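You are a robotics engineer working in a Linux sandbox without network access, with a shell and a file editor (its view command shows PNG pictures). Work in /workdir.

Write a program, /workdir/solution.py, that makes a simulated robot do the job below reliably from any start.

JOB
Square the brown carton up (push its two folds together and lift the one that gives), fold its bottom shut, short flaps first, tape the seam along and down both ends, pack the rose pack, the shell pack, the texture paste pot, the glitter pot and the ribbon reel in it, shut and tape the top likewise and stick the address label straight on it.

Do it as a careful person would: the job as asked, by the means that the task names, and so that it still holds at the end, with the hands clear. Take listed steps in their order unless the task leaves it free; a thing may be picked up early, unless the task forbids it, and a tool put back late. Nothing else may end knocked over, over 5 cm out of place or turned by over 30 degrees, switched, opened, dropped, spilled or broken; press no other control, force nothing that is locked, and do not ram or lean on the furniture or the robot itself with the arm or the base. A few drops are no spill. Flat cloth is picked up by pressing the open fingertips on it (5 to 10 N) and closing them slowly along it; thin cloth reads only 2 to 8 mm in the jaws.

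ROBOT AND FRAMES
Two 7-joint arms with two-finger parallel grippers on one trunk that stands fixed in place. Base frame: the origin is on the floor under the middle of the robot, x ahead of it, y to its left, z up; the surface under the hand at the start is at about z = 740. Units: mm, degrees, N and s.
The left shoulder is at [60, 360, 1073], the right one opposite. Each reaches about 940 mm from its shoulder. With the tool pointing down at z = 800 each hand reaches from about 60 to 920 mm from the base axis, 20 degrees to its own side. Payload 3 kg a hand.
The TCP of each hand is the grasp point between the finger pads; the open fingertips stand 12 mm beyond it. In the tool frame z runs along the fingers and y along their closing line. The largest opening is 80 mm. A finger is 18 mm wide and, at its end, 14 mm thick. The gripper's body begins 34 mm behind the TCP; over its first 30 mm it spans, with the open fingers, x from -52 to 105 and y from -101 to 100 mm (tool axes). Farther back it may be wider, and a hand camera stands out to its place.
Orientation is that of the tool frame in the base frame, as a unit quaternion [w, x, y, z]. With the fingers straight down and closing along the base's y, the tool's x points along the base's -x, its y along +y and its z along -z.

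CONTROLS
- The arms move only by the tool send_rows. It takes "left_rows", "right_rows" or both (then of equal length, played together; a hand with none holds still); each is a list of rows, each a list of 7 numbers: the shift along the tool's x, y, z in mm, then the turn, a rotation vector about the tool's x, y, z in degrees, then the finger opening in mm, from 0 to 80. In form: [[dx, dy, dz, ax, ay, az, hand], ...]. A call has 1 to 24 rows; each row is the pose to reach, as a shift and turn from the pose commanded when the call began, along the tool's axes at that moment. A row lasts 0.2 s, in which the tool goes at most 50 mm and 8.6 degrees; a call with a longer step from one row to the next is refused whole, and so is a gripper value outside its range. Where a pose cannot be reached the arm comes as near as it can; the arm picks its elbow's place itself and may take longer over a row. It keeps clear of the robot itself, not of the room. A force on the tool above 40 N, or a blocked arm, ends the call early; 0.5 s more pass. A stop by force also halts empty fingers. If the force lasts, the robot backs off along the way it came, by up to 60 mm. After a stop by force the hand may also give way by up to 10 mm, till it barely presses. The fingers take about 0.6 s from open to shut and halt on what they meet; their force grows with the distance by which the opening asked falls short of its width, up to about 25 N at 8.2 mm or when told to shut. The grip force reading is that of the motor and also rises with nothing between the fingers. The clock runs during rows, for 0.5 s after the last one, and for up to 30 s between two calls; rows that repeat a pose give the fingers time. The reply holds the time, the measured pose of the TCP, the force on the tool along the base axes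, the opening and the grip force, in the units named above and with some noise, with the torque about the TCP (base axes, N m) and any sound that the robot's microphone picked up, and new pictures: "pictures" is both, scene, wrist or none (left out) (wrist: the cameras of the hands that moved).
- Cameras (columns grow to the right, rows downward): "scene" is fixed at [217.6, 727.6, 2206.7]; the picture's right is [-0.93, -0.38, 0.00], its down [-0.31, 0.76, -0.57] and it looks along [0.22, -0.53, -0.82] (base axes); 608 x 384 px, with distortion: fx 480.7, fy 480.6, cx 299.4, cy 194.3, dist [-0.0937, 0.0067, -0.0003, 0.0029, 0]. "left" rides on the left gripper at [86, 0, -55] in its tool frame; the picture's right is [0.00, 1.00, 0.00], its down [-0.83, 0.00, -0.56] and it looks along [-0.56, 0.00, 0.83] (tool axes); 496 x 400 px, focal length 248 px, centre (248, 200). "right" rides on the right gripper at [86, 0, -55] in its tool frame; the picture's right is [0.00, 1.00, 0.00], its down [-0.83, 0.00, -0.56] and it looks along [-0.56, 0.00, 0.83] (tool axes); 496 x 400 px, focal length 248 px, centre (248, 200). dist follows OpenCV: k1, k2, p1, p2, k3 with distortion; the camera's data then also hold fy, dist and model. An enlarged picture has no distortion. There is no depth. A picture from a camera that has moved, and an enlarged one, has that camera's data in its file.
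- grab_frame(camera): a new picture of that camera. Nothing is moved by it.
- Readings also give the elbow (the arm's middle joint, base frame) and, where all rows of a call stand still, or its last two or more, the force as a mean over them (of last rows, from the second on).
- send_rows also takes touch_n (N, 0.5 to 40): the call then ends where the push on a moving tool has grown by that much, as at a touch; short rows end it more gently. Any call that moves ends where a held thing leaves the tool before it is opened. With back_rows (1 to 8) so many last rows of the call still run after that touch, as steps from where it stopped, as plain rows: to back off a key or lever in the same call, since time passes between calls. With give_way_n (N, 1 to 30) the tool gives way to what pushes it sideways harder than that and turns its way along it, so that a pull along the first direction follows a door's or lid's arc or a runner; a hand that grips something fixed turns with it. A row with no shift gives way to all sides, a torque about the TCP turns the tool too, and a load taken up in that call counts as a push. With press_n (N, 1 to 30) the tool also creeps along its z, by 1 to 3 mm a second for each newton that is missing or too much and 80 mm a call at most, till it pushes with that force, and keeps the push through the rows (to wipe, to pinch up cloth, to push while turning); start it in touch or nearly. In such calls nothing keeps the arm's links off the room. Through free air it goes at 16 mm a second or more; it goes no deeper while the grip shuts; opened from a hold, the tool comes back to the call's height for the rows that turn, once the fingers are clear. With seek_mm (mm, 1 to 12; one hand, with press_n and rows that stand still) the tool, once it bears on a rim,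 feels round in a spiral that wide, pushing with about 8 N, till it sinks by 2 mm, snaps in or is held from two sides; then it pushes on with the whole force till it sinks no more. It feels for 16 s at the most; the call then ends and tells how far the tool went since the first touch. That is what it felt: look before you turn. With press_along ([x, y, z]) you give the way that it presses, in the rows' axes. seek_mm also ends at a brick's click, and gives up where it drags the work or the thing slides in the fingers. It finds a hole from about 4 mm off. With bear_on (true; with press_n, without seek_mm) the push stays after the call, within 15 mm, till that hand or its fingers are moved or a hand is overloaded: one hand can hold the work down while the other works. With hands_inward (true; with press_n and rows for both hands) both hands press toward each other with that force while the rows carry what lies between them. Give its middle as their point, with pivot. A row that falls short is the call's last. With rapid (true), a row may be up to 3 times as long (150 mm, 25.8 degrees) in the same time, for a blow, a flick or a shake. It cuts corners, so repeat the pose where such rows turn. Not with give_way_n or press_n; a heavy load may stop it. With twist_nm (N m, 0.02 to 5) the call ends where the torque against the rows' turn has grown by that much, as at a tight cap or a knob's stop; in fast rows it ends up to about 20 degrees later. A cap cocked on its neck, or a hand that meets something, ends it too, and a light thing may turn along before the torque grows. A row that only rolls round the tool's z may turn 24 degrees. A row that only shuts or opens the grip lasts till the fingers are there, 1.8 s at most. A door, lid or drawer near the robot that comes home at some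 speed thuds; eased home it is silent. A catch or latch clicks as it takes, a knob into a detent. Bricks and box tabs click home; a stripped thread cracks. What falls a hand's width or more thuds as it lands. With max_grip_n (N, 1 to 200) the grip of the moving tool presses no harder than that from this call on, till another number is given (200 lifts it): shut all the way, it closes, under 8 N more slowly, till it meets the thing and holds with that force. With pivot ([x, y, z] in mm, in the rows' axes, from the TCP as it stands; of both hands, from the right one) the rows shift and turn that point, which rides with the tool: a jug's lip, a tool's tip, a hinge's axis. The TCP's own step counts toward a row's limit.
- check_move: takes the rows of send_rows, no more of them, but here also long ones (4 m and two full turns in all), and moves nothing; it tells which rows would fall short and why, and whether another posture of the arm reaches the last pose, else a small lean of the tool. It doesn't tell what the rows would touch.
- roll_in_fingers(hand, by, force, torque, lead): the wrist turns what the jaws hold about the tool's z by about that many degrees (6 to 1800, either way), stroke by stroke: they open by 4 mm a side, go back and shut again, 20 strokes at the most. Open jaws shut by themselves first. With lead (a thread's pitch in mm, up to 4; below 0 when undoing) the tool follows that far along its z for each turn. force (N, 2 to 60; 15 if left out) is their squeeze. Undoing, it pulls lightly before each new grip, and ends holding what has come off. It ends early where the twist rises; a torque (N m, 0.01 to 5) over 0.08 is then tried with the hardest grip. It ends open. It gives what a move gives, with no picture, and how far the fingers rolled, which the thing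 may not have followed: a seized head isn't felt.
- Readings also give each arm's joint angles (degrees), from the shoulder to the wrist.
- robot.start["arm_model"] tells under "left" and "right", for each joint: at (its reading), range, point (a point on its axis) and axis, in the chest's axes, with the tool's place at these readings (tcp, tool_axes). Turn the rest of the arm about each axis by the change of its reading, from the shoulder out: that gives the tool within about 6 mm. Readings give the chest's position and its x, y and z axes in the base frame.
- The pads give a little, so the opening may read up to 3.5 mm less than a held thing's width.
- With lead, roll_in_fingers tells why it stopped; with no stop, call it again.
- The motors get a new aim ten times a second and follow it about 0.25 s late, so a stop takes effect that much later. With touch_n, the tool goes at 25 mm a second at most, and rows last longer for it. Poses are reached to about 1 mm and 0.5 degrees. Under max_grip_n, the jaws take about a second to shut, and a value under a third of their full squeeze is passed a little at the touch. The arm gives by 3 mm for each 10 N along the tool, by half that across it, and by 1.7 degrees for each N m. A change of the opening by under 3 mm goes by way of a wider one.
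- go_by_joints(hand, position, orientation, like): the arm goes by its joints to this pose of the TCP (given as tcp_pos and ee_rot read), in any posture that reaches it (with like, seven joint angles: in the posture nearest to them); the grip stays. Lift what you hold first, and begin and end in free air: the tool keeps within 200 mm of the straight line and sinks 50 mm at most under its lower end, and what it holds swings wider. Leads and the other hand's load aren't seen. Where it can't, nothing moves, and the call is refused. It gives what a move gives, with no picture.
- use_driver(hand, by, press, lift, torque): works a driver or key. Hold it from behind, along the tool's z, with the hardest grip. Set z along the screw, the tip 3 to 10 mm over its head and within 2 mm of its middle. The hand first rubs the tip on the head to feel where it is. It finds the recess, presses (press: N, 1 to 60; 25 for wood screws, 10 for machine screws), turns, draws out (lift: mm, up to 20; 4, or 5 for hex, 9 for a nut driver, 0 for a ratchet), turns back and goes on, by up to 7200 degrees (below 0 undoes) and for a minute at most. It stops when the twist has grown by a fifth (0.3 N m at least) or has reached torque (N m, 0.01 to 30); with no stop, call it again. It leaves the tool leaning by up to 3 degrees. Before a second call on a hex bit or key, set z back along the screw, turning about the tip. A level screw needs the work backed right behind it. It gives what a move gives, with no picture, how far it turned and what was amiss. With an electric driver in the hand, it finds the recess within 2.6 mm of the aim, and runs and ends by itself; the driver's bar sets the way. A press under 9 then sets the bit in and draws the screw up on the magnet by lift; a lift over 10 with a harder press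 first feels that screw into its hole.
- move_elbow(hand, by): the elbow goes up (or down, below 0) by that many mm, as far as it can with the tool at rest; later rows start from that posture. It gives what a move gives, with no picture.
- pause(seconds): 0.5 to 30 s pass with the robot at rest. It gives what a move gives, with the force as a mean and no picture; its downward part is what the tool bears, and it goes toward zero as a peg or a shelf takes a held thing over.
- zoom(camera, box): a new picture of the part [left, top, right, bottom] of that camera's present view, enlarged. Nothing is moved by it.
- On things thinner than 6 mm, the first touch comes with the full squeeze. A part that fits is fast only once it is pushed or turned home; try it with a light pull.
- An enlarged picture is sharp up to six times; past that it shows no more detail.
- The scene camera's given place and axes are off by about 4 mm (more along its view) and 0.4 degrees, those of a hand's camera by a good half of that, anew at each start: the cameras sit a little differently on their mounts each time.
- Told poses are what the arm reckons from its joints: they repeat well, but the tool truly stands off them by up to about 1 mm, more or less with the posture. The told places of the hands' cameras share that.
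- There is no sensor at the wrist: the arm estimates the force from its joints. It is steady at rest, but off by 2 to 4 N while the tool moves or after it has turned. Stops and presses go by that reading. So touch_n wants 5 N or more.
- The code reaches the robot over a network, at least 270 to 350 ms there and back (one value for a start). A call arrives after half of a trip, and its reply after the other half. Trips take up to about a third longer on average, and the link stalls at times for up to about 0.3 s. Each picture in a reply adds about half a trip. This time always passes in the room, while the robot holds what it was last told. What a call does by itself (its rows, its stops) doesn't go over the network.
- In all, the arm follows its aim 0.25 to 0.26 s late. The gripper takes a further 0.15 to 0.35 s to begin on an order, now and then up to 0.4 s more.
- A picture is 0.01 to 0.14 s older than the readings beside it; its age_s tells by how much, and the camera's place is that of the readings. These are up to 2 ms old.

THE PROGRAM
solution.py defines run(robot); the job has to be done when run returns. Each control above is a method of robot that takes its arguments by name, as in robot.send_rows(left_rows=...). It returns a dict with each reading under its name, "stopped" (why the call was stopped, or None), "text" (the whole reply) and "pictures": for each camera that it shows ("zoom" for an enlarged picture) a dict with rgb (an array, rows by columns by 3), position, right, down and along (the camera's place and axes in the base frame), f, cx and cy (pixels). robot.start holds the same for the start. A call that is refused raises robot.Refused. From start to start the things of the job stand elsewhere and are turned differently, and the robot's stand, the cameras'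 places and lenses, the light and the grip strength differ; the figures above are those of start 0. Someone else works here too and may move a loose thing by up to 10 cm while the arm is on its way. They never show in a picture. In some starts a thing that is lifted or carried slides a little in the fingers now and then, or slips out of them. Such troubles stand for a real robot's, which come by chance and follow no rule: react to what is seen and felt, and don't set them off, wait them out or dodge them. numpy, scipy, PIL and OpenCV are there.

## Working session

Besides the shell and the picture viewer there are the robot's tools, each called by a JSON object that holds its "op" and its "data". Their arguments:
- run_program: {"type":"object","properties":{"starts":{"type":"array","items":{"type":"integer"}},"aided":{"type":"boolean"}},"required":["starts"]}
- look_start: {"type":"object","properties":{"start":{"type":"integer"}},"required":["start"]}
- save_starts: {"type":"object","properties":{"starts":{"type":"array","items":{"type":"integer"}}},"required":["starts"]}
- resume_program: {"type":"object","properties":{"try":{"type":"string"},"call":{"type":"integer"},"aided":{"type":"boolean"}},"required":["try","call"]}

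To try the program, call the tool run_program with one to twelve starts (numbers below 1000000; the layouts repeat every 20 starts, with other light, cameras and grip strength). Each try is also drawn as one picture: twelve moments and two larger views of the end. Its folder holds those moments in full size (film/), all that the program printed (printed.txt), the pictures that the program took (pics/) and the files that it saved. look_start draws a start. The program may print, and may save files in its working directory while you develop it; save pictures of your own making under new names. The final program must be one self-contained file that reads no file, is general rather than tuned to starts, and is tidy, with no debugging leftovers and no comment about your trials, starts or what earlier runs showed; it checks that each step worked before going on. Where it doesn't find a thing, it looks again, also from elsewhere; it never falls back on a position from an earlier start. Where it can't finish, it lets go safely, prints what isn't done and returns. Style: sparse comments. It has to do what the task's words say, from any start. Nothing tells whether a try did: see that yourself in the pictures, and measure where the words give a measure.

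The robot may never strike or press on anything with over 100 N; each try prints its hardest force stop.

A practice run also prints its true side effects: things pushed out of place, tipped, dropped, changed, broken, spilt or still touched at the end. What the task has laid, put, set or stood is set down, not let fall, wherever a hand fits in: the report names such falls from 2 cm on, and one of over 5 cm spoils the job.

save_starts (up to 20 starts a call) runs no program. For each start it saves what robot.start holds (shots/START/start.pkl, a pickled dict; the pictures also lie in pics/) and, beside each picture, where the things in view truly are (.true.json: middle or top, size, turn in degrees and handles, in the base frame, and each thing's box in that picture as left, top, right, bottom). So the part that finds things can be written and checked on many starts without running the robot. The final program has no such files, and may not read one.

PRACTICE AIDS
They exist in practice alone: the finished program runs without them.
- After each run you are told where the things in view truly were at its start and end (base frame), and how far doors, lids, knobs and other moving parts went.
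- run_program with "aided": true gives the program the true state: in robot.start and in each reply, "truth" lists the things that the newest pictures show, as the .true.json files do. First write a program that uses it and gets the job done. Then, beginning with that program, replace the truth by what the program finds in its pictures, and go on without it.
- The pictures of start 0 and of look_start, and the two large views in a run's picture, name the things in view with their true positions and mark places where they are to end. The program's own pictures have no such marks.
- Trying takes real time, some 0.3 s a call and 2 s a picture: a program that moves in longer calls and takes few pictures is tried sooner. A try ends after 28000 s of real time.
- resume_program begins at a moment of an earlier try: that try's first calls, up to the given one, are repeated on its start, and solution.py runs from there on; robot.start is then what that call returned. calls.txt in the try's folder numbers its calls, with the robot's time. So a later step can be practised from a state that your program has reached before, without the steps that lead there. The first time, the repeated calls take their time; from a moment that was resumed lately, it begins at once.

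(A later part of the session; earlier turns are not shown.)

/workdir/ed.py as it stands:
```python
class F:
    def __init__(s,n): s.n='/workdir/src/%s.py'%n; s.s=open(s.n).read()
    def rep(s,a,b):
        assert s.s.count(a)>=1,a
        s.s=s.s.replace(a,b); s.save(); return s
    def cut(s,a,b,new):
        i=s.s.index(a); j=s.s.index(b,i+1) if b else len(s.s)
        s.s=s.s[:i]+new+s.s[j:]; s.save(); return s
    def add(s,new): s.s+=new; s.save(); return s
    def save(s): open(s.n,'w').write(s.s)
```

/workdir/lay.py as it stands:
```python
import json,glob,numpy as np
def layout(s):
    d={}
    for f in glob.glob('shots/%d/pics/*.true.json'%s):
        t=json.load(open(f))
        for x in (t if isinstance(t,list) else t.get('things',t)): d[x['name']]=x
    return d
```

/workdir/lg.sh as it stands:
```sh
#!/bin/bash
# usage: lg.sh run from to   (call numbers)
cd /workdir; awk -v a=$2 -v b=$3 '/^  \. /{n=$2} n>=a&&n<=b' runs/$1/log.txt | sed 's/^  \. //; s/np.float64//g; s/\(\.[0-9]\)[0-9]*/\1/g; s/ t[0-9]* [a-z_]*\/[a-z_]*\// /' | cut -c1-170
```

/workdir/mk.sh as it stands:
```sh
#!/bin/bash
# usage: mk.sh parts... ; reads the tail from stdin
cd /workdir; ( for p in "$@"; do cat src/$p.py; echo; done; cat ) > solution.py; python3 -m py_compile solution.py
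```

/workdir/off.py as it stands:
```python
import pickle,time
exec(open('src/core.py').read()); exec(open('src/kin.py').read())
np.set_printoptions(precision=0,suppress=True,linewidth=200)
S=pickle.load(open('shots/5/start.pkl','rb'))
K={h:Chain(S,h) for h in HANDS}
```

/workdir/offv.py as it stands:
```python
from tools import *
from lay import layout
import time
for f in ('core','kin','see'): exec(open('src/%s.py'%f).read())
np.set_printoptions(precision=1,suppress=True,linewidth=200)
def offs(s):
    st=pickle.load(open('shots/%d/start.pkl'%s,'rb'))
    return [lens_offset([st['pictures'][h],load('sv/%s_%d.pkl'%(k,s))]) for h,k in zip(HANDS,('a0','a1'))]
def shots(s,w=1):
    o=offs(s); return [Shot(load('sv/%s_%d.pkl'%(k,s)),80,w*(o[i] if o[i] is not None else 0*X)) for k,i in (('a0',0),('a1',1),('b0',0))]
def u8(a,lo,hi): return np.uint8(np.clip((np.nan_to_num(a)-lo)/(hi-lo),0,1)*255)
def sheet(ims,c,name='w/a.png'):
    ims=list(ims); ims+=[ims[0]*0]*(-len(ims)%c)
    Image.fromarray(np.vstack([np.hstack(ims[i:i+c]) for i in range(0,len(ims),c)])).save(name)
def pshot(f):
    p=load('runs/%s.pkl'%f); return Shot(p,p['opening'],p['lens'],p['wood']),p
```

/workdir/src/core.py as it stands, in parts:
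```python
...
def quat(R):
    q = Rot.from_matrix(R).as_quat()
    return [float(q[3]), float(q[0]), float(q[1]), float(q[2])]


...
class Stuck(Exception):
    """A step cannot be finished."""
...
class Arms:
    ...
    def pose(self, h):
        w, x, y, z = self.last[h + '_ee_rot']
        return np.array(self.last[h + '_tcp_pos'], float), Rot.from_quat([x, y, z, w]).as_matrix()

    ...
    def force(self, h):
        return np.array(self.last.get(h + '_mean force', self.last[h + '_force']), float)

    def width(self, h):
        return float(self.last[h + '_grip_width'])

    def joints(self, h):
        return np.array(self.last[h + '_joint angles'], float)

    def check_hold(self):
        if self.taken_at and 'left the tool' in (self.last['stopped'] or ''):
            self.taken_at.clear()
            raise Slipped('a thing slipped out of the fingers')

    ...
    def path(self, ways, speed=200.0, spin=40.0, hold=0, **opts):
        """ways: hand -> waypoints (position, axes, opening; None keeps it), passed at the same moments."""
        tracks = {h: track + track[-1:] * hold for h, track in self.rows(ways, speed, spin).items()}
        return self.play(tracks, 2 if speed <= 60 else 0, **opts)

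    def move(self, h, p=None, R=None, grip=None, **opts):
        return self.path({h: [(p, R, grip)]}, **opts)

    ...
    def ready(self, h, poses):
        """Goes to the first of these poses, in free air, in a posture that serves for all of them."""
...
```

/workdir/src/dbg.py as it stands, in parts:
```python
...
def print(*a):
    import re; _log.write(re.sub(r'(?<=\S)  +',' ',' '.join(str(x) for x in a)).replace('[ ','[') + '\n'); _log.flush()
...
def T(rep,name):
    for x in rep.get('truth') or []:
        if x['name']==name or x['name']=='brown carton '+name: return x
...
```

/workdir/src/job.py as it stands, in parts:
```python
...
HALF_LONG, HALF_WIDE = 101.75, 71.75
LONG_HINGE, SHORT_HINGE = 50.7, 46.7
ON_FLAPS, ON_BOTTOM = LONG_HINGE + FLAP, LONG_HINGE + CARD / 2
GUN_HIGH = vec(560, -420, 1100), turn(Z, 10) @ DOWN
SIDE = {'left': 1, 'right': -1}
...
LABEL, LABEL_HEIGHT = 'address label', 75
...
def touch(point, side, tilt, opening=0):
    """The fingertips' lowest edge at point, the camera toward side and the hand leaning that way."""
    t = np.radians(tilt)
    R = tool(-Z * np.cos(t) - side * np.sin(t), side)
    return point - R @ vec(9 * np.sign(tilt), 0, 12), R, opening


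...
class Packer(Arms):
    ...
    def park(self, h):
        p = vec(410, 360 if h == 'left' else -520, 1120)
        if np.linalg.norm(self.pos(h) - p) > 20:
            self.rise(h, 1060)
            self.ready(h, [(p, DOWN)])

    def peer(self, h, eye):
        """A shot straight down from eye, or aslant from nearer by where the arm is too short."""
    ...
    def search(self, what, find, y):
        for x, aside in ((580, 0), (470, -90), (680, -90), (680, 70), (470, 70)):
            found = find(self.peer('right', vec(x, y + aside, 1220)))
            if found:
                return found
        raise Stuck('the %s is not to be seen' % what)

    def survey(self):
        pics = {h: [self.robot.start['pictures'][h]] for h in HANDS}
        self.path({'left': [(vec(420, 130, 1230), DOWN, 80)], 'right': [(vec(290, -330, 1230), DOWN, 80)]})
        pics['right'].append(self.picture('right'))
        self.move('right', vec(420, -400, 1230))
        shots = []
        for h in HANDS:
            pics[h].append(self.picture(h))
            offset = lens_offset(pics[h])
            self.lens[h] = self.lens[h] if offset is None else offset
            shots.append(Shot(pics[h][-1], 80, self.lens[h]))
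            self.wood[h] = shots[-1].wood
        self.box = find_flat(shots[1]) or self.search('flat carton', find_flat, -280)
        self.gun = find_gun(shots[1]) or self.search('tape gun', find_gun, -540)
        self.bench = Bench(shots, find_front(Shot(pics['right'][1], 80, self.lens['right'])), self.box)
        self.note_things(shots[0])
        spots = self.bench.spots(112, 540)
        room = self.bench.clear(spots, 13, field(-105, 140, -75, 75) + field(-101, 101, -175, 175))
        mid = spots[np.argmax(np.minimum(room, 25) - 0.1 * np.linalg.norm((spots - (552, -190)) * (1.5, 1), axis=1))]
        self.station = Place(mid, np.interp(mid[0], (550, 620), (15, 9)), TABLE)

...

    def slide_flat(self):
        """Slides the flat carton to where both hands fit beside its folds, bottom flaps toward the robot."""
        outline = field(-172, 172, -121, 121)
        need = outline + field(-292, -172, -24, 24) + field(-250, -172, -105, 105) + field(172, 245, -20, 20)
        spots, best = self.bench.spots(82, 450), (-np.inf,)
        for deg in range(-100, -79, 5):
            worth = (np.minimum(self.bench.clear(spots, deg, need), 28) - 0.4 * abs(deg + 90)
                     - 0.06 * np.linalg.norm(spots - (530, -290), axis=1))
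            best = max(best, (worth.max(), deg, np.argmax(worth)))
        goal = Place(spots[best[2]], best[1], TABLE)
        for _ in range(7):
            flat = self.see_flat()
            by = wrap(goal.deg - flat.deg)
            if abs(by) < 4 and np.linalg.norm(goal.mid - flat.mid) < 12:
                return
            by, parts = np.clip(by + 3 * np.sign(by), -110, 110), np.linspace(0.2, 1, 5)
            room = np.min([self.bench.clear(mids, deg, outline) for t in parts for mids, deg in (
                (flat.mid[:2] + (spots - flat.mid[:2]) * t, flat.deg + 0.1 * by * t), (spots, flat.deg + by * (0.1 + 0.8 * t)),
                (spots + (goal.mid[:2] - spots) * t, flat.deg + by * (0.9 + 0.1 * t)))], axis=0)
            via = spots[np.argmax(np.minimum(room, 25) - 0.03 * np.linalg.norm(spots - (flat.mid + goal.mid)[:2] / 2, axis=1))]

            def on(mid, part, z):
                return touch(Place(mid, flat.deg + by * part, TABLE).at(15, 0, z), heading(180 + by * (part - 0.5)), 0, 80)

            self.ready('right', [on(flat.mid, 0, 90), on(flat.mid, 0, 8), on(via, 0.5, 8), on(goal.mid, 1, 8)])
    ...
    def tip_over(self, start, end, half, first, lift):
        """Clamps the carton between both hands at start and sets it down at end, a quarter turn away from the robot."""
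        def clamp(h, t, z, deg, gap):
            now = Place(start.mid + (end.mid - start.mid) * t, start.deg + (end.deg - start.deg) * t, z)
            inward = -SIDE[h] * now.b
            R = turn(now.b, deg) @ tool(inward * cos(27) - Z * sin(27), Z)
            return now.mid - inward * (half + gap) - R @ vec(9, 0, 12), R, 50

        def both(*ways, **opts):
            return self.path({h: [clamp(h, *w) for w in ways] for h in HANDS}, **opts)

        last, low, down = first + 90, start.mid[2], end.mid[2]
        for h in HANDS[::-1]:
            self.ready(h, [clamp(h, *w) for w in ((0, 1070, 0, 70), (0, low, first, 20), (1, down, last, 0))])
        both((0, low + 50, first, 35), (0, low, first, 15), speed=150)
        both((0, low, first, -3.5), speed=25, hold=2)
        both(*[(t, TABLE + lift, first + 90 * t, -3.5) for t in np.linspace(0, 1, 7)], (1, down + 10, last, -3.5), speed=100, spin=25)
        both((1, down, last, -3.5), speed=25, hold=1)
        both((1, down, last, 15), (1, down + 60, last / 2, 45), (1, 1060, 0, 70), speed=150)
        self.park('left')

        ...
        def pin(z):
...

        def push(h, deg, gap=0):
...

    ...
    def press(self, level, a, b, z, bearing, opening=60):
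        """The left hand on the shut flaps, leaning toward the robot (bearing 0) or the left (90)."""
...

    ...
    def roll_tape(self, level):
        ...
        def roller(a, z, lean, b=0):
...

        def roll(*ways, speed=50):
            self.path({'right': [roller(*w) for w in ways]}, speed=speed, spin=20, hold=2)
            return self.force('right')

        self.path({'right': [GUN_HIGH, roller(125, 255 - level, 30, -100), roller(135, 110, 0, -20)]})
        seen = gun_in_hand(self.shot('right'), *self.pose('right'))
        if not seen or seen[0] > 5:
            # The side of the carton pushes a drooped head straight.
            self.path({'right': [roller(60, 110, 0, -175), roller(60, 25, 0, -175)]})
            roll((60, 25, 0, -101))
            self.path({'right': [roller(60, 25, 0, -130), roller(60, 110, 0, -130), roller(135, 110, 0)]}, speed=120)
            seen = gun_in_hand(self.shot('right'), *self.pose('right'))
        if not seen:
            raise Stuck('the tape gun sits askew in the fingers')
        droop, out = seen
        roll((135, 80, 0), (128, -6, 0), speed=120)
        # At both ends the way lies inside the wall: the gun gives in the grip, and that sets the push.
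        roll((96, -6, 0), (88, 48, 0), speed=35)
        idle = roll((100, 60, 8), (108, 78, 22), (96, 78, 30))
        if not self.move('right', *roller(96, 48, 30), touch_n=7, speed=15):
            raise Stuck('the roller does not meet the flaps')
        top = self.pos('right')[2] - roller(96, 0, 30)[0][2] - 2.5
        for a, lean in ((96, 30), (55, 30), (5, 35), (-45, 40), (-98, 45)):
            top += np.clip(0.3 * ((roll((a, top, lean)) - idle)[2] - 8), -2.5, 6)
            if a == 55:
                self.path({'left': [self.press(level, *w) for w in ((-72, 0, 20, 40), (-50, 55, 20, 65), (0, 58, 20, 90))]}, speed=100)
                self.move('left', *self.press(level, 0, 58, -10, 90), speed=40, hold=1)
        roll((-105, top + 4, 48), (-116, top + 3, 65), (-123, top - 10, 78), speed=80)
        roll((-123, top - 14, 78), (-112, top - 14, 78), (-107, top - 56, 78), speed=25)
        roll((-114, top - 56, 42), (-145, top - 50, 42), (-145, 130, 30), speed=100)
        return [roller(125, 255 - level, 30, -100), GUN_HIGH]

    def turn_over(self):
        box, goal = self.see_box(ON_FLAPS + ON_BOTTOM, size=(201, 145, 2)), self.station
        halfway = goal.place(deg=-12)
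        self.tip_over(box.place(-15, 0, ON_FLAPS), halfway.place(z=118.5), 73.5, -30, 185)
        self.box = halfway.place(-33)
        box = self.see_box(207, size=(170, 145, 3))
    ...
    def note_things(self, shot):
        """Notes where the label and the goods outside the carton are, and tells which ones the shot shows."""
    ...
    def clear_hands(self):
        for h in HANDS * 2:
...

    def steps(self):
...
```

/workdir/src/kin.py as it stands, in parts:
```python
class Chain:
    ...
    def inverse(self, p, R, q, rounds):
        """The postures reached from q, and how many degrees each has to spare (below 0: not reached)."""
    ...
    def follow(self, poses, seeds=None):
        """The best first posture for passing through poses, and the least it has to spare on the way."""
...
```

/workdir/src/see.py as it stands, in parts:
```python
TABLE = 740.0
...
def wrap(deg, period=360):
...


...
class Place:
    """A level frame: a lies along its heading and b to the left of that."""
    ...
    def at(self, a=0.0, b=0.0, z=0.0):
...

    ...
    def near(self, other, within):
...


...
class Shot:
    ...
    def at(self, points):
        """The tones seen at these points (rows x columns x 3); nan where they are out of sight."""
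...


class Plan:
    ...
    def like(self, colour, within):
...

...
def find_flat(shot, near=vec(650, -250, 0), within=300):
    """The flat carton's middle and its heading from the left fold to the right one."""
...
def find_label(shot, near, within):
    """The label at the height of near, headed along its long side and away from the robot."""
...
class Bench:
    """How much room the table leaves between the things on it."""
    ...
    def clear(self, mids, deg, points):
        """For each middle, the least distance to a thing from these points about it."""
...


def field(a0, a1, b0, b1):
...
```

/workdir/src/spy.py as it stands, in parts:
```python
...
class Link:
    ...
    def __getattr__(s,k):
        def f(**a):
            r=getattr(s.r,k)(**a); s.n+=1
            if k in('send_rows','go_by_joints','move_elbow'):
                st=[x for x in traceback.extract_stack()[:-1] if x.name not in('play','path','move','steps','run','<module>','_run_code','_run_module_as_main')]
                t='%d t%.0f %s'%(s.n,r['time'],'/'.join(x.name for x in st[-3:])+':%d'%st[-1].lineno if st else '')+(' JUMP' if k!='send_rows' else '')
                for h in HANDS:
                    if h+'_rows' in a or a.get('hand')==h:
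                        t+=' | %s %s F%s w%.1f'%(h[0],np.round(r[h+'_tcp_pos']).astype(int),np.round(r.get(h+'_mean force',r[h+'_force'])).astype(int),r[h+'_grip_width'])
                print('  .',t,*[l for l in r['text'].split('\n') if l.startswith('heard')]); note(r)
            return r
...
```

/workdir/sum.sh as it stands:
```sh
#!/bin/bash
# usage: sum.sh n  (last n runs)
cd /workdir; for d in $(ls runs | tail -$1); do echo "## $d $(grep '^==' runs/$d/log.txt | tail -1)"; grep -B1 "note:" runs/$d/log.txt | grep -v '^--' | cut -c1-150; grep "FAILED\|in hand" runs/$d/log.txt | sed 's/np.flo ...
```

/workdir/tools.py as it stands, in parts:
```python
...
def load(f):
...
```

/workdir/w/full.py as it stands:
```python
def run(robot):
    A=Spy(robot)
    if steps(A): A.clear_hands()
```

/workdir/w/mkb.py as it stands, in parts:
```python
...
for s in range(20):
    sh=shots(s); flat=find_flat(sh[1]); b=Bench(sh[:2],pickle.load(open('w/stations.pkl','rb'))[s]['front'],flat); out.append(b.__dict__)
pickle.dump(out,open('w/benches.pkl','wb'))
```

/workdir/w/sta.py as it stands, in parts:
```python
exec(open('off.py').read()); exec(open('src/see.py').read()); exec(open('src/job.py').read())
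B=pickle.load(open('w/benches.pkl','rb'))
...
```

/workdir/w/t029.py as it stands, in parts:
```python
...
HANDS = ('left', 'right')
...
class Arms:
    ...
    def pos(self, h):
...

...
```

```bash
cd /workdir && python3 - <<'E'
from ed import F
f=F('job')
f.rep("touch(box.at(0, 36, level + SHORT_HINGE + 1.75 + z), box.b, 0, 80)","touch(box.at(0, 34, level + SHORT_HINGE + 1.75 + z), box.b, 15, 80)")
f.rep("[pin(130), pin(0)","[pin(115), pin(0)")
f.rep("self.press(level, -72, 0, -7, 40)","self.press(level, -72, 0, -11, 40)").rep("for z in (20, -7)]","for z in (20, -11)]")
f.rep("self.press(level, 0, 58, -10, 90)","self.press(level, 0, 58, -12, 90)")
F('see').rep("height + 9\n","height + 9.5\n")
c=F('core')
c.cut("    def ready(self",None,'''    def ready(self, h, poses):
        """Goes to the first of these poses, in free air, in a posture that serves for all of them."""
        q, best = self.chain[h].follow(poses)
        _, spare = self.chain[h].follow([self.pose(h)] + list(poses), self.joints(h)[None])
        if spare < max(min(best - 2, 10), 0):
            with suppress(self.robot.Refused):
                return self.jump(h, *poses[0][:2], q)
        self.move(h, *poses[0][:2], speed=240, hold=2)
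        self.aim[h] = self.pose(h)
''')
E
cat > mock.py <<'E'
import sys,traceback
exec(open('off.py').read()); exec(open('src/see.py').read()); exec(open('src/job.py').read())
from lay import layout
B=pickle.load(open('w/benches.pkl','rb')); ST=pickle.load(open('w/stations.pkl','rb'))
class Rb:
    start=S
    class Refused(Exception): pass
class Mock(Packer):
    def __init__(s):
        super().__init__(Rb); s.last=dict(S,stopped=None,text='rip snap'); s.low={}; s.jumps=[]; s.rowsn=0
    def put(s,h,p,R,q):
        s.last[h+'_tcp_pos']=p; s.last[h+'_ee_rot']=quat(R); s.last[h+'_joint angles']=q; s.aim[h]=(p,R)
    def who(s):
        st=[x for x in traceback.extract_stack() if x.name not in('who','play','path','move','jump','ready','<module>','go','roll','both','rise')]
        return '/'.join(x.name for x in st[-2:])+':%d'%st[-1].lineno
    def play(s,tracks,jolts=0,**o):
        for h,t in tracks.items():
            q=s.joints(h)[None]; p0,R0=s.pose(h)
            for i,(p,R,g) in enumerate(t):
                if i<len(t)-1 and np.linalg.norm(p-p0)<50 and np.linalg.norm(R-R0)<.3: continue
                p0,R0=p,R; q,sp=s.chain[h].inverse(p,R,q,7)
                if sp[0]<5: k=h[0]+' '+s.who(); s.low[k]=min(s.low.get(k,99),round(sp[0]))
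            s.put(h,p,R,q[0]); s.grip[h]=g; s.last[h+'_grip_width']=max(g,22) if 'gun' in s.who() else g
        return o.get('touch_n',99)<10
    def jump(s,h,p,R,like):
        s.jumps.append('%s %s %.0f'%(h[0],s.who(),np.abs(like-s.joints(h)).max())); s.put(h,p,R,like)
        sp=s.chain[h].inverse(p,R,like[None],3)[1][0]
        if sp<5: s.low[h[0]+' J '+s.who()]=round(sp)
    def shot(s,h): return None
    def find(s,name): return s.things[name]
find_box=lambda shot,near,*a: near
gun_in_hand=lambda *a:(0,0)
is_taped=lambda *a: True
def go(n):
    global find_gun,find_flat,find_label
    A=Mock(); b=A.bench=Bench.__new__(Bench); b.__dict__=B[n]
    G=pickle.load(open('w/guns.pkl','rb'))[n]; A.gun=Place(*G[0],TABLE); A.box=Place(*G[1],TABLE)
    find_gun=lambda *a:A.gun
    A.things={k:Place(v[0],wrap(v[1],180),v[0][2]) for k,v in ST[n]['tops'].items() if v}
    A.station=A.choose_station(); A.box=A.choose_bed()
    it=iter([A.things.get(LABEL),None]); find_label=lambda shot,near,w: next(it,Place(near,A.box.deg,near[2]))
    A.park('left'); A.peer('right',A.box.at(z=400))
    for name,f,*a in A.steps()[2:]:
        if name.startswith('pack') or f==A.label and LABEL not in A.things: continue
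        f(*a)
    A.clear_hands()
    print(n,A.station.mid[:2],A.low,len(A.jumps))
    return A
E
python3 - <<'E'
from ed import F
f=F('job')
f.rep("""        self.note_things(shots[0])
        spots = self.bench.spots(112, 540)""","""        self.note_things(shots[0])
        self.station = self.choose_station()

    def choose_station(self):
        spots = self.bench.spots(112, 540)""")
f.rep("        self.station = Place(mid, np.interp","        return Place(mid, np.interp")
f.cut("    def slide_flat(self):","        for _ in range(7):",'''    def choose_bed(self):
        """Where both hands fit beside the flat carton's folds, with its bottom flaps toward the robot."""
        need = FLAT + field(-292, -172, -24, 24) + field(-250, -172, -105, 105) + field(172, 245, -20, 20)
        spots, best = self.bench.spots(82, 450), (-np.inf,)
        for deg in range(-100, -79, 5):
            worth = (np.minimum(self.bench.clear(spots, deg, need), 28) - 0.4 * abs(deg + 90)
                     - 0.06 * np.linalg.norm(spots - (530, -290), axis=1))
            best = max(best, (worth.max(), deg, np.argmax(worth)))
        return Place(spots[best[2]], best[1], TABLE)

    def slide_flat(self):
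        goal = self.choose_bed()
''')
f.rep("self.bench.clear(mids, deg, outline)","self.bench.clear(mids, deg, FLAT)")
f.rep("GUN_HIGH = ","FLAT = field(-172, 172, -121, 121)\nGUN_HIGH = ")
exec(open('offv.py').read())
o=[]
for s in range(20):
    sh=shots(s); g=find_gun(sh[1]); fl=find_flat(sh[1]); o.append(((g.mid,g.deg),(fl.mid,fl.deg)))
pickle.dump(o,open('w/guns.pkl','wb'))
E
time python3 - <<'E'
exec(open('mock.py').read())
for n in (0,1,3,6,10,15,18): A=go(n)
print(A.jumps)
E
```

```text
0 [ 559. -280.] {} 1
1 [ 550. -192.] {} 2
3 [ 571. -304.] {'l stand_up/tip_over:233': 3, 'r use_gun/take_gun:344': 4, 'l turn_over/tip_over:233': 5} 3
6 [ 611. -288.] {'l turn_over/tip_over:233': -2, 'l turn_over/tip_over:234': 2} 3
10 [ 550. -272.] {'l turn_over/tip_over:231': 4, 'l turn_over/tip_over:232': 4} 1
15 [ 540. -200.] {} 2
18 [ 611. -248.] {'l stand_up/tip_over:233': 2, 'l stand_up/tip_over:234': 5, 'l turn_over/tip_over:233': 3} 3
['r <genexpr>/see_tape:363 178', 'r see_box/peer:87 185', 'r <genexpr>/see_tape:363 181']
real	0m34.874s
user	0m34.863s
sys	0m0.137s
```

```bash
cd /workdir && python3 - <<'E'
from ed import F
F('job').rep("        goal = self.choose_bed()\n","        goal, spots = self.choose_bed(), self.bench.spots(82, 450)\n")
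s=open('mock.py').read()
s=s.replace("k=h[0]+' '+s.who(); s.low","k=h[0]+' '+s.who()+' j%d'%(np.argmin(np.r_[np.minimum(q[0]-s.chain[h].lo,s.chain[h].hi-q[0]),(q[0,3]-28)/2])+1); s.low")
open('mock.py','w').write(s)
E
for k in 0 1; do python3 - $k <<'E' &
exec(open('mock.py').read())
for n in range(int(sys.argv[1]),20,2): A=go(n)
E
done; wait
```

```text
1 [ 550. -192.] {} 2
3 [ 571. -304.] {'l stand_up/tip_over:233 j7': 3, 'r use_gun/take_gun:344 j8': 4, 'l turn_over/tip_over:233 j7': 5} 3
5 [ 550. -192.] {} 3
7 [ 550. -192.] {} 3
9 [ 550. -192.] {} 4
11 [ 561. -192.] {} 4
13 [ 559. -192.] {} 5
15 [ 540. -200.] {} 2
17 [ 550. -208.] {'l stand_up/tip_over:233 j7': 1, 'l stand_up/tip_over:234 j7': 4} 3
19 [ 550. -192.] {} 3
0 [ 559. -280.] {} 1
2 [ 550. -208.] {} 2
4 [ 559. -192.] {} 2
6 [ 611. -288.] {'l turn_over/tip_over:233 j7': -2, 'l turn_over/tip_over:234 j7': 2} 3
8 [ 550. -192.] {'l stand_up/tip_over:233 j7': 5} 2
10 [ 550. -272.] {'l turn_over/tip_over:231 j5': 4, 'l turn_over/tip_over:232 j5': 4} 1
12 [ 561. -192.] {'l label/peel:590 j6': 4} 4
14 [ 550. -192.] {} 2
16 [ 550. -192.] {} 3
18 [ 611. -248.] {'l stand_up/tip_over:233 j7': 2, 'l stand_up/tip_over:234 j7': 5, 'l turn_over/tip_over:233 j7': 3} 3
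```

```bash
cd /workdir && sed -i 's/if sp\[0\]<5/if sp[0]<LIM/; s/^class Rb/LIM=5\nclass Rb/' mock.py; for k in -36 -42; do python3 - $k <<'E' > w/o$k.txt &
exec(open('mock.py').read())
t=Packer.tip_over; LIM=9
Mock.tip_over=lambda s,a,b,h,first,l: t(s,a,b,h,int(sys.argv[1]) if first==-30 else first,l)
for n in (3,6,10,17,18,1,15): A=go(n)
E
done; wait; cat w/o-36.txt; echo; cat w/o-42.txt
```

```text
3 [ 571. -304.] {'l <lambda>/tip_over:233 j7': 8, 'r use_gun/take_gun:344 j8': 4, 'r use_gun/put_back:316 j8': 9, 'r see_box/peer:85 j8': 9, 'l <lambda>/tip_over:231 j5': 4, 'l <lambda>/tip_over:232 j5': 4, 'l <lambda>/tip_over:233 j5': 8} 3
6 [ 611. -288.] {'l <lambda>/tip_over:232 j5': 9, 'l fold:297 j8': 8, 'l <lambda>/tip_over:233 j7': 4, 'l <lambda>/tip_over:234 j7': 8} 3
10 [ 550. -272.] {'l <lambda>/tip_over:231 j5': 0, 'l <lambda>/tip_over:232 j5': 0, 'l <lambda>/tip_over:233 j5': 4} 2
17 [ 550. -208.] {'l <lambda>/tip_over:233 j7': 7, 'l <lambda>/tip_over:231 j5': 5, 'l <lambda>/tip_over:232 j5': 4, 'l <lambda>/tip_over:233 j5': 6} 3
18 [ 611. -248.] {'l <lambda>/tip_over:233 j7': 7} 3
1 [ 550. -192.] {'l <lambda>/tip_over:231 j5': 6, 'l <lambda>/tip_over:232 j5': 5, 'l <lambda>/tip_over:233 j5': 8} 2
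15 [ 540. -200.] {'l <lambda>/tip_over:231 j5': 4, 'l <lambda>/tip_over:232 j5': 3, 'l <lambda>/tip_over:233 j5': 6, 'l label/peel:590 j5': 7, 'l label/peel:591 j5': 9} 2

3 [ 571. -304.] {'r use_gun/take_gun:344 j8': 4, 'r use_gun/put_back:316 j8': 9, 'r see_box/peer:85 j8': 9, 'l <lambda>/tip_over:231 j5': -2, 'l <lambda>/tip_over:232 j5': -3, 'l <lambda>/tip_over:233 j5': 2} 3
6 [ 611. -288.] {'l <lambda>/tip_over:231 j5': 5, 'l <lambda>/tip_over:232 j5': 4, 'l <lambda>/tip_over:233 j5': 6, 'l fold:297 j8': 8} 3
10 [ 550. -272.] {'l <lambda>/tip_over:231 j5': -9, 'l <lambda>/tip_over:232 j5': -10, 'l <lambda>/tip_over:233 j5': -4} 2
17 [ 550. -208.] {'l <lambda>/tip_over:231 j5': 1, 'l <lambda>/tip_over:232 j5': -2, 'l <lambda>/tip_over:233 j5': 2} 3
18 [ 611. -248.] {} 3
1 [ 550. -192.] {'l <lambda>/tip_over:231 j5': 2, 'l <lambda>/tip_over:232 j5': 1, 'l <lambda>/tip_over:233 j5': 3} 2
15 [ 540. -200.] {'l <lambda>/tip_over:231 j5': 0, 'l <lambda>/tip_over:232 j5': -3, 'l <lambda>/tip_over:233 j5': 1, 'l label/peel:590 j5': 7, 'l label/peel:591 j5': 9} 2
```

```bash
cd /workdir && python3 - <<'E'
from ed import F
f=F('job')
f.cut("        last, low, down = first + 90","        both((0, low + 50, first, 35)",'''        def course(h, deg):
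            ways = [(0, 1070, 0, 70), (0, low, deg, 15), *[(t, TABLE + lift, deg + 90 * t, 0) for t in (0, 1)], (1, down, deg + 90, 0)]
            return [clamp(h, *w) for w in ways]

        low, down = start.mid[2], end.mid[2]
        first = max((first + d for d in (0, -3, 3, -6, -9)), key=lambda deg: min(self.chain['left'].follow(course('left', deg))[1], 10))
        last = first + 90
        for h in HANDS[::-1]:
            self.ready(h, course(h, first))
''')
f.cut("        def roll(*ways, speed=50):","        roll((-105, top + 4, 48)",'''        def roll(*ways, speed=50):
            self.path({'right': [roller(*w) for w in ways]}, speed=speed, spin=20, hold=2)
            return self.force('right')[2]

        def lay(a, top, lean):
            return top + np.clip(0.3 * (roll((a, top, lean)) - idle - 8), -2.5, 6)

        self.path({'right': [GUN_HIGH, roller(125, 255 - level, 30, -100), roller(135, 110, 0, -20)]}, hold=2)
        self.aim['right'] = self.pose('right')
        # At both ends the way lies inside the wall: the gun gives in the grip, and that sets the push.
        depth = np.interp(self.last['right_grip_force'], (20, 30), (19, 8))
        for _ in range(4):
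            seen = gun_in_hand(self.shot('right'), *self.pose('right'))
            if not seen or seen[0] > 5:
                # The side of the carton pushes a drooped head straight.
                droop = 0
                roll((60, 110, 0, -175), (60, 25, 0, -175), speed=200)
                roll((60, 25, 0, -101))
                roll((60, 25, 0, -130), (60, 110, 0, -130), (135, 110, 0), speed=120)
                continue
            droop, out = seen
            roll((135, 80, 0), (128, -6, 0), speed=120)
            roll((115 - depth, -6, 0), (115 - 1.4 * depth, 46, 0), speed=35)
            if self.heard('rip'):
                break
            roll((135, 46, 0), (135, 110, 0), speed=120)
            depth += 5
        else:
            raise Stuck('the tape does not take hold')
        idle = roll((112, 56, 6), (110, 78, 22), (90, 78, 30))
        self.move('right', *roller(90, 50, 30), touch_n=7, speed=15)
        top = lay(55, lay(90, self.pos('right')[2] - roller(90, 0, 30)[0][2] - 2.5, 30), 30)
        self.path({'left': [self.press(level, *w) for w in ((-72, 0, 20, 40), (-50, 55, 20, 65), (0, 58, 20, 90))]}, speed=100)
        self.move('left', *self.press(level, 0, 58, -12, 90), speed=40, hold=1)
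        for a, lean in ((5, 35), (-45, 40), (-98, 45)):
            top = lay(a, top, lean)
''')
F('core').rep("    def check_hold(self):","""    def heard(self, sound):
        return bool(re.search('heard.*' + sound, self.last['text']))

    def check_hold(self):""")
E
sed -i "s/text='rip snap'/text='heard: rip snap'/" mock.py; python3 - <<'E'
exec(open('mock.py').read())
for n in (6,10): A=go(n)
E
./mk.sh core kin see job dbg spy < w/full.py
```

```text
6 [ 611. -288.] {} 3
10 [ 550. -272.] {} 1
```

{"op": "run_program", "data": {"starts": [106,115,110], "aided": true}}

```text
start 106: the program ran to its end; ended at 1029 s after 421 calls; force stops 0; side effects: rose pack was let fall 3 cm into its place; picture: runs/062_start106/film.png
truly, at the start (base frame, mm): brown carton middle [639.0, -241.0, 742.0], turned -60.0 degrees; rose pack middle [685.0, -34.0, 761.0], turned 85.0 degrees; brown carton inside top [600.0, -263.0, 813.0], turned -60.0 degrees; shell pack middle [696.0, 86.0, 759.0], turned 85.0 degrees; texture paste pot middle [594.0, -46.0, 766.0], turned 85.0 degrees; glitter pot middle [601.0, 34.0, 765.0], turned 85.0 degrees; ribbon reel middle [608.0, 114.0, 759.0], turned 85.0 degrees; address label middle [813.0, 58.0, 815.0], turned -110.0 degrees; brown carton left bottom flap middle [552.0, -256.0, 748.0], turned to 0.0 degrees (shut 90.0, open 0.0); brown carton front bottom flap middle [564.0, -284.0, 742.0], turned to 0.0 degrees (shut 90.0, open 0.0); order board middle [646.0, 30.0, 743.0], turned 85.0 degrees; brown carton left wall middle [624.0, -215.0, 748.0], turned to 2.0 degrees (shut 90.0, open 0.0); brown carton back bottom flap middle [633.0, -405.0, 751.0], turned to 0.0 degrees (shut 90.0, open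 0.0); brown carton left top flap middle [695.0, -174.0, 748.0], turned to 0.0 degrees (shut 90.0, open 0.0); brown carton back wall middle [708.0, -362.0, 751.0], turned to 178.0 degrees (shut 90.0, open 0.0); brown carton front top flap middle [714.0, -198.0, 742.0], turned to 0.0 degrees (shut 90.0, open 0.0)
truly, at the end (base frame, mm): brown carton middle [639.0, -354.0, 792.0], turned -165.0 degrees; address label middle [612.0, -254.0, 845.0], turned -75.0 degrees; brown carton right top flap middle [554.0, -301.0, 839.0], turned to 89.7 degrees (shut 90.0, open 0.0); brown carton right wall middle [520.0, -311.0, 792.0], turned to 87.9 degrees (shut 90.0, open 0.0); brown carton front top flap middle [630.0, -320.0, 843.0], turned to 89.9 degrees (shut 90.0, open 0.0); brown carton back top flap middle [607.0, -251.0, 843.0], turned to 90.0 degrees (shut 90.0, open 0.0)
truly, parts that move: brown carton left bottom flap turns from 90 (shut) to 0 (open) degrees: 0 at the start, 0 to 113.1 on the way, 89.7 at the end; brown carton front bottom flap turns from 90 (shut) to 0 (open) degrees: 0 at the start, -1 to 90.3 on the way, 90 at the end; brown carton left wall turns from 90 (shut) to 0 (open) degrees: 2 at the start, 2 to 135 on the way, 87.9 at the end; brown carton back bottom flap turns from 90 (shut) to 0 (open) degrees: 0 at the start, -1.7 to 90.3 on the way, 90 at the end; brown carton left top flap turns from 90 (shut) to 0 (open) degrees: 0 at the start, -1.9 to 111.6 on the way, 89.7 at the end; brown carton back wall turns from 90 (shut) to 0 (open) degrees: 178 at the start, 45 to 178 on the way, 92.1 at the end; brown carton front top flap turns from 90 (shut) to 0 (open) degrees: 0 at the start, -97.2 to 90.3 on the way, 89.9 at the end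; brown carton back top flap turns from 90 (shut) to 0 (open) degrees: 0 at the start, -96.9 to 90.3 on the way, 90 at the end

start 115: the program ran to its end; ended at 441 s after 190 calls; force stops 4, the hardest at 45 N; side effects: ck gun is still touched; ck carton front bottom is still touched; picture: runs/062_start115/film.png
truly, at the start (base frame, mm): rose pack middle [358.0, 129.0, 761.0], turned -74.0 degrees; brown carton inside top [563.0, -240.0, 813.0], turned 174.0 degrees; shell pack middle [392.0, 14.0, 759.0], turned -74.0 degrees; texture paste pot middle [439.0, 174.0, 766.0], turned -74.0 degrees; glitter pot middle [461.0, 97.0, 765.0], turned -74.0 degrees; ribbon reel middle [484.0, 20.0, 759.0], turned -74.0 degrees; address label middle [643.0, 65.0, 815.0], turned -110.0 degrees; brown carton left wall middle [588.0, -288.0, 748.0], turned to 2.0 degrees (shut 90.0, open 0.0); brown carton left top flap middle [579.0, -370.0, 748.0], turned to 0.0 degrees (shut 90.0, open 0.0); brown carton front top flap middle [549.0, -370.0, 742.0], turned to 0.0 degrees (shut 90.0, open 0.0); brown carton back wall middle [419.0, -269.0, 751.0], turned to 178.0 degrees (shut 90.0, open 0.0); brown carton back top flap middle [410.0, -355.0, 751.0], turned to 0.0 degrees (shut 90.0, open 0.0); brown carton left bottom flap middle [597.0, -206.0, 748.0], turned to 0.0 degrees (shut 90.0, open 0.0); label feeder middle [679.0, 52.0, 777.0], turned -110.0 degrees; brown carton front bottom flap middle [568.0, -199.0, 742.0], turned to 0.0 degrees (shut 90.0, open 0.0); brown carton back bottom flap middle [429.0, -184.0, 751.0], turned to 0.0 degrees (shut 90.0, open 0.0)
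truly, at the end (base frame, mm): rose pack middle [358.0, 129.0, 761.0], turned -74.0 degrees; brown carton inside top [324.0, -275.0, 906.0], turned 20.0 degrees; shell pack middle [392.0, 14.0, 759.0], turned -74.0 degrees; texture paste pot middle [439.0, 174.0, 766.0], turned -74.0 degrees; glitter pot middle [461.0, 97.0, 765.0], turned -74.0 degrees; ribbon reel middle [484.0, 20.0, 759.0], turned -74.0 degrees; teal tape gun middle [336.0, -260.0, 1013.0], turned 13.0 degrees; brown carton back bottom flap middle [318.0, -239.0, 912.0], turned to 89.7 degrees (shut 90.0, open 0.0); brown carton front bottom flap middle [336.0, -309.0, 912.0], turned to 89.8 degrees (shut 90.0, open 0.0); brown carton left bottom flap middle [265.0, -297.0, 908.0], turned to 89.7 degrees (shut 90.0, open 0.0); brown carton back wall middle [306.0, -205.0, 861.0], turned to 92.8 degrees (shut 90.0, open 0.0); brown carton right wall middle [423.0, -240.0, 861.0], turned to 87.2 degrees (shut 90.0, open 0.0); brown carton left wall middle [231.0, -307.0, 861.0], turned to 87.2 degrees (shut 90.0, open 0.0); brown carton right top flap middle [423.0, -240.0, 779.0], turned to 0.0 degrees (shut 90.0, open 0.0); brown carton left top flap middle [231.0, -307.0, 779.0], turned to 0.0 degrees (shut 90.0, open 0.0); label feeder middle [679.0, 52.0, 777.0], turned -110.0 degrees
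truly, parts that move: brown carton left wall turns from 90 (shut) to 0 (open) degrees: 2 at the start, 2 to 135 on the way, 87.2 at the end; brown carton left top flap turns from 90 (shut) to 0 (open) degrees: 0 at the start, 0 to 0 on the way, 0 at the end; brown carton front top flap turns from 90 (shut) to 0 (open) degrees: 0 at the start, 0 to 3.8 on the way, 1.5 at the end; brown carton back wall turns from 90 (shut) to 0 (open) degrees: 178 at the start, 45 to 178 on the way, 92.8 at the end; brown carton back top flap turns from 90 (shut) to 0 (open) degrees: 0 at the start, -1.7 to 3 on the way, -1.2 at the end; brown carton left bottom flap turns from 90 (shut) to 0 (open) degrees: 0 at the start, 0 to 114.6 on the way, 89.7 at the end; brown carton front bottom flap turns from 90 (shut) to 0 (open) degrees: 0 at the start, -1.5 to 90.3 on the way, 89.8 at the end; brown carton back bottom flap turns from 90 (shut) to 0 (open) degrees: 0 at the start, -1.5 to 90.3 on the way, 89.7 at the end

start 110: the program ran to its end; ended at 1196 s after 503 calls; force stops 0; side effects: none; picture: runs/062_start110/film.png
truly, at the start (base frame, mm): brown carton middle [552.0, -224.0, 742.0], turned -104.0 degrees; rose pack middle [474.0, 107.0, 761.0], turned -90.0 degrees; brown carton inside top [509.0, -214.0, 813.0], turned -104.0 degrees; shell pack middle [475.0, -13.0, 759.0], turned -90.0 degrees; texture paste pot middle [564.0, 128.0, 766.0], turned -90.0 degrees; glitter pot middle [564.0, 48.0, 765.0], turned -90.0 degrees; ribbon reel middle [565.0, -32.0, 759.0], turned -90.0 degrees; address label middle [674.0, 60.0, 815.0], turned -73.0 degrees; brown carton back wall middle [518.0, -360.0, 751.0], turned to 178.0 degrees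 (shut 90.0, open 0.0); brown carton back top flap middle [602.0, -381.0, 751.0], turned to 0.0 degrees (shut 90.0, open 0.0); brown carton back bottom flap middle [434.0, -339.0, 751.0], turned to 0.0 degrees (shut 90.0, open 0.0); label feeder middle [711.0, 71.0, 777.0], turned -73.0 degrees; brown carton front top flap middle [636.0, -246.0, 742.0], turned to 0.0 degrees (shut 90.0, open 0.0); brown carton left wall middle [560.0, -195.0, 748.0], turned to 2.0 degrees (shut 90.0, open 0.0); brown carton left top flap middle [640.0, -215.0, 748.0], turned to 0.0 degrees (shut 90.0, open 0.0); brown carton front bottom flap middle [469.0, -203.0, 742.0], turned to 0.0 degrees (shut 90.0, open 0.0)
truly, at the end (base frame, mm): brown carton middle [593.0, -328.0, 792.0], turned -158.0 degrees; address label middle [551.0, -232.0, 845.0], turned -68.0 degrees; brown carton right top flap middle [501.0, -286.0, 839.0], turned to 89.8 degrees (shut 90.0, open 0.0); brown carton front top flap middle [579.0, -295.0, 843.0], turned to 90.1 degrees (shut 90.0, open 0.0); brown carton right wall middle [469.0, -301.0, 792.0], turned to 87.3 degrees (shut 90.0, open 0.0); brown carton back top flap middle [547.0, -230.0, 843.0], turned to 90.1 degrees (shut 90.0, open 0.0); teal tape gun middle [613.0, -587.0, 769.0], turned -3.0 degrees
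truly, parts that move: brown carton back wall turns from 90 (shut) to 0 (open) degrees: 178 at the start, 45 to 178 on the way, 92.7 at the end; brown carton back top flap turns from 90 (shut) to 0 (open) degrees: 0 at the start, -97.1 to 90.3 on the way, 90.1 at the end; brown carton back bottom flap turns from 90 (shut) to 0 (open) degrees: 0 at the start, -1.5 to 90.3 on the way, 90 at the end; brown carton front top flap turns from 90 (shut) to 0 (open) degrees: 0 at the start, -98.2 to 90.3 on the way, 90.1 at the end; brown carton left wall turns from 90 (shut) to 0 (open) degrees: 2 at the start, 2 to 135 on the way, 87.3 at the end; brown carton left top flap turns from 90 (shut) to 0 (open) degrees: 0 at the start, -1.8 to 110.5 on the way, 89.8 at the end; brown carton front bottom flap turns from 90 (shut) to 0 (open) degrees: 0 at the start, -0.2 to 90.3 on the way, 90 at the end; brown carton left bottom flap turns from 90 (shut) to 0 (open) degrees: 0 at the start, 0 to 113.2 on the way, 89.7 at the end
```

```bash
cd /workdir; ./sum.sh 3
```

```text
## 062_start106 == label t=1023.6
    in hand ((0.7), (0.5)) (array([-27.4, 17.4, 1.2]), 90) grip 27.1
    in hand ((1.8), (0.8)) (array([-27.7, 17.7, 1.6]), 92) grip 26.7
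## 062_start110 == label t=1190.9
  . 269 t637 pack/stow:1091 | r [566 50 1014] F[2 -3 -1] w0.0
   note: stopped in row 1 (right hand): the held thing left the tool; the commanded pose is now the measured one
    in hand ((0.8), (-0.2)) (array([-27.9, 16.8, 0.8]), 91) grip 32.7
    in hand ((0.5), (0.6)) (array([-28.3, 17.5, 1. ]), 91) grip 33.3
    in hand ((0.1), (-0.6)) (array([-28.2, 16.9, 0.4]), 91) grip 33.3
## 062_start115 == fold1 t=237.7
  . 36 t73 square:739 | l [562 -97 754] F[3 3 0] w0.0 | r [560 -409 816] F[0 -4 1] w63.8
   note: stopped in row 5 (left hand): the force on the tool passed its limit at 40 N (the readings are from after the stop); the commanded pose is no
  . 37 t75 square:739 | l [562 -98 754] F[2 4 0] w0.0 | r [560 -408 823] F[-1 -4 2] w63.6
   note: stopped in row 3 (left hand): the force on the tool passed its limit at 40 N (the readings are from after the stop); the commanded pose is no
  . 59 t132 stand_up/tip_over/both:761 | l [584 -96 884] F[-1 2 2] w49.6 | r [582 -334 884] F[-7 3 2] w49.8
   note: stopped in row 3 (left hand): the force on the tool passed its limit at 40 N (the readings are from after the stop); the commanded pose is no
  . 126 t296 use_gun/roll_tape/roll:931 | r [277 -265 984] F[3 -2 -4] w23.5
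   note: the right upper arm leant on something, up to 9 N
  . 154 t364 tape/use_gun/take_gun:885 | r [488 -655 944] F[-2 -1 1] w0.0
   note: stopped in row 12 (right hand): the held thing left the tool; the commanded pose is now the measured one
  . 187 t439 use_gun/roll_tape/roll:931 | r [303 -268 1009] F[2 -1 4] w21.8
   note: stopped in row 8 (right hand): the force on the tool passed its limit at 45 N (the readings are from after the stop); the commanded pose is n
    in hand ((1.3), (-1.3)) (array([-28.1, 17.9, -0.5]), 92) grip 31.6
    in hand ((1.6), (-1.2)) (array([-27.9, 17.4, -0.5]), 92) grip 31.2
    in hand ((1.6), (-1.0)) (array([-27.9, 18.1, -0.8]), 90) grip 31.2
FAILED tape1 Stuck('stopped in row 8 (right hand): the force on the tool passed its limit at 45 N (the readings are from after the stop); the commanded pose is now the measured one') tape:895/use_gun:
```

```bash
cd /workdir && cat > tails.py <<'E'
import sys,glob
exec(open('offv.py').read()); exec(open('src/job.py').read())
rows=[]
for r in sys.argv[1:]:
    ims=[]; txt=r+':'
    fs=sorted(glob.glob('runs/%s/p*.pkl'%r),key=lambda f:int(f.split('/p')[-1][:-4])); k=0
    for f in fs:
        p=load(f)
        if 'see_tape' in p['by']:
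            sh,p=pshot(f[5:-4]); box=Place(p['near']['mid'],p['near']['deg'],TABLE); end=np.sign((sh.eye-box.mid)@box.a)
            H=ON_BOTTOM+(ON_FLAPS if p['step']=='tape1' else ON_BOTTOM)
            s,b=np.meshgrid(np.arange(-100,100,1.),np.arange(-80,80,1.),indexing='ij')
            P=box.mid+box.a*end*(HALF_LONG+1.75+np.minimum(s,0))[...,None]+box.b*b[...,None]+Z*(H-np.maximum(s,0))[...,None]
            t=sh.at(P); w=t[...,1]-t[...,2]; d=np.nanmedian(w[:,68:92],axis=1)-np.nanmedian(np.c_[w[:,20:42],w[:,118:140]],axis=1)
            txt+=' %s %s %dmm(%.2f)'%(p['step'],'far' if end>0 else 'near',10+(d[110:]>.2).sum(),np.median(d[114:136]))
            sh.tone=np.float32(p['rgb']); ims.append(np.uint8(np.nan_to_num(sh.at(P))))
    sh,p=pshot(fs[-1][5:-4]); box=Place(p['near']['mid'],p['near']['deg'],TABLE)
    if p['step']=='label':
        bx=find_box(sh,box,110,(201,145,2),105,(105,105)); l=find_label(sh,box.at(z=105),130)
        if bx and l: txt+=' label %s %.1f deg'%(np.c_[bx.a,bx.b].T@(l.mid-bx.mid),wrap(l.deg-bx.deg,180)); box=bx
    s,b=np.meshgrid(np.arange(-100,100,1.)*1.15,np.arange(-80,80,1.)*1.15,indexing='ij')
    sh.tone=np.float32(p['rgb']); last=np.uint8(np.nan_to_num(sh.at(box.at(z=105)+s[...,None]*box.a+b[...,None]*box.b)))
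    ims=ims[-4:]; rows+=ims+[last*0]*(4-len(ims))+[last]; print(txt)
k=.68; sheet([cv2.resize(i,None,fx=k,fy=k,interpolation=cv2.INTER_AREA) for i in rows],10 if len(rows)>5 else 5)
E
python3 - 062_start106 062_start110 < tails.py; ./lg.sh 062_start115 52 63 | cut -c1-130;  ./lg.sh 062_start115 113 146 | cut -c1-130
```

```text
062_start106: tape1 near 63mm(1.12) tape1 far 64mm(1.01) tape2 near 100mm(0.99) tape2 far 100mm(1.07) label [ 1.5 31.9] -0.2 deg
062_start110: tape1 near 61mm(1.11) tape1 far 60mm(0.94) tape2 near 100mm(0.99) tape2 near 100mm(1.01) tape2 far 100mm(1.07) label [ 0.2 33.4] 0.5 deg
53 ready:155 | r [540 -400 1069] F[-5 6 1] w80.1
54 ready:155 | l [539 -22 1068] F[2 -1 -1] w0.0
55 both:761 | l [540 -78 836] F[3 0 -1] w49.6 | r [540 -343 836] F[-4 5 1] w50.1
56 both:761 | l [540 -93 836] F[2 8 0] w49.6 | r [541 -330 836] F[-3 -1 -1] w50.1
57 both:761 | l [583 -97 909] F[2 8 3] w49.6 | r [582 -333 909] F[-6 -3 0] w50.1
58 both:761 | l [583 -96 890] F[0 7 4] w49.6 | r [582 -333 891] F[-7 -3 1] w50.1
59 both:761 | l [584 -96 884] F[-1 2 2] w49.6 | r [582 -334 884] F[-7 3 2] w49.8
   note: stopped in row 3 (left hand): the force on the tool passed its limit at 40 N (the readings are from after the stop); the 
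60 both:761 | l [584 -97 883] F[-1 8 8] w49.8 | r [582 -333 882] F[-6 -2 6] w50.1
61 both:761 | l [583 -26 1057] F[3 0 -2] w49.6 | r [584 -402 1057] F[-6 6 -2] w50.1
62 ready:155 | l [408 359 1120] F[1 0 1] w49.6
63 ready:155 | r [616 -214 1138] F[-1 0 1] w80.1
  p8 right stand_up/carry/see_box/see_box
     w145 true [560. -215. 861.] az -90 up 1.0 th 90 ERR [-2.9 -2.4] 0.6 skew 0.0
113 roll_tape:937 | r [718 -190 1138] F[-4 6 -5] w21.8
  p14 right tape/use_gun/roll_tape
    moved teal tape gun [501. -636. 769.] -> [736. -186. 1110.] 104.0 92 [956.0, 1264.0]
    in hand ((1.3), (-1.3)) (array([-28.1, 17.9, -0.5]), 92) grip 31.6
115 roll:931 | r [706 -170 1022] F[-5 8 -5] w21.8
116 roll:931 | r [684 -176 1074] F[-1 8 -5] w22.4 heard: rip, rip
117 roll:931 | r [583 -197 1100] F[-3 7 -6] w21.8
118 roll_tape:960 | r [584 -197 1090] F[1 1 -2] w21.8 heard: rip
119 roll:931 | r [584 -197 1089] F[-1 0 7] w21.8
120 roll:931 | r [550 -204 1089] F[1 0 1] w21.8 heard: rip
121 roll_tape:962 | l [538 -150 960] F[4 1 -2] w59.9
122 roll_tape:963 | l [538 -150 929] F[4 1 4] w59.9
123 roll:931 | r [488 -219 1084] F[0 0 1] w21.8 heard: rip
124 roll:931 | r [425 -232 1076] F[2 -1 3] w21.8 heard: rip
125 roll:931 | r [362 -246 1069] F[2 0 0] w21.8 heard: rip
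126 roll:931 | r [277 -265 984] F[3 -2 -4] w23.5
   note: the right upper arm leant on something, up to 9 N
127 roll:931 | r [292 -261 938] F[1 -2 -5] w23.5
128 roll:931 | r [354 -248 1153] F[0 0 -5] w22.1
129 t306 tape/use_gun:915 | l [526 -108 1069] F[4 0 -2] w59.9
130 ready:155 | l [409 359 1128] F[2 0 2] w59.9
131 t315 tape/use_gun:917 | r [559 -420 1100] F[4 -6 -3] w21.8 heard: snap
132 ready:155 | r [478 -656 1059] F[3 -7 -3] w21.8
133 put_back:858 | r [477 -656 795] F[3 -8 -2] w21.8
134 put_back:859 | r [478 -655 769] F[0 1 -4] w21.8
135 put_back:861 | r [477 -655 769] F[0 2 -1] w46.8
136 put_back:862 | r [481 -656 1019] F[1 1 -1] w46.8
137 rise:605 | r [483 -658 1060] F[-1 1 -2] w46.8
138 ready:155 | r [612 -208 1069] F[-1 3 -1] w79.8
  p15 right tape/see_box/see_box
     w145 true [553. -201. 861.] az 15 up 1.0 th 87 B ERR [-1.1 -1.3] 0.2 skew -2.5
140 t335 <genexpr>/see_tape/ready:155 | r [382 -248 1044] F[0 1 -2] w79.8
  p16 right tape/<genexpr>/see_tape
142 rise:605 | r [382 -248 1060] F[0 1 -1] w79.8
143 ready:155 | r [410 -520 1121] F[-1 1 -1] w79.8
144 t343 tape/ready:155 | l [480 -221 1049] F[4 -1 -2] w59.9
145 t347 tape:894 | l [482 -221 928] F[2 2 16] w59.9
146 ready:155 | r [466 -657 1039] F[0 0 -2] w79.8
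```

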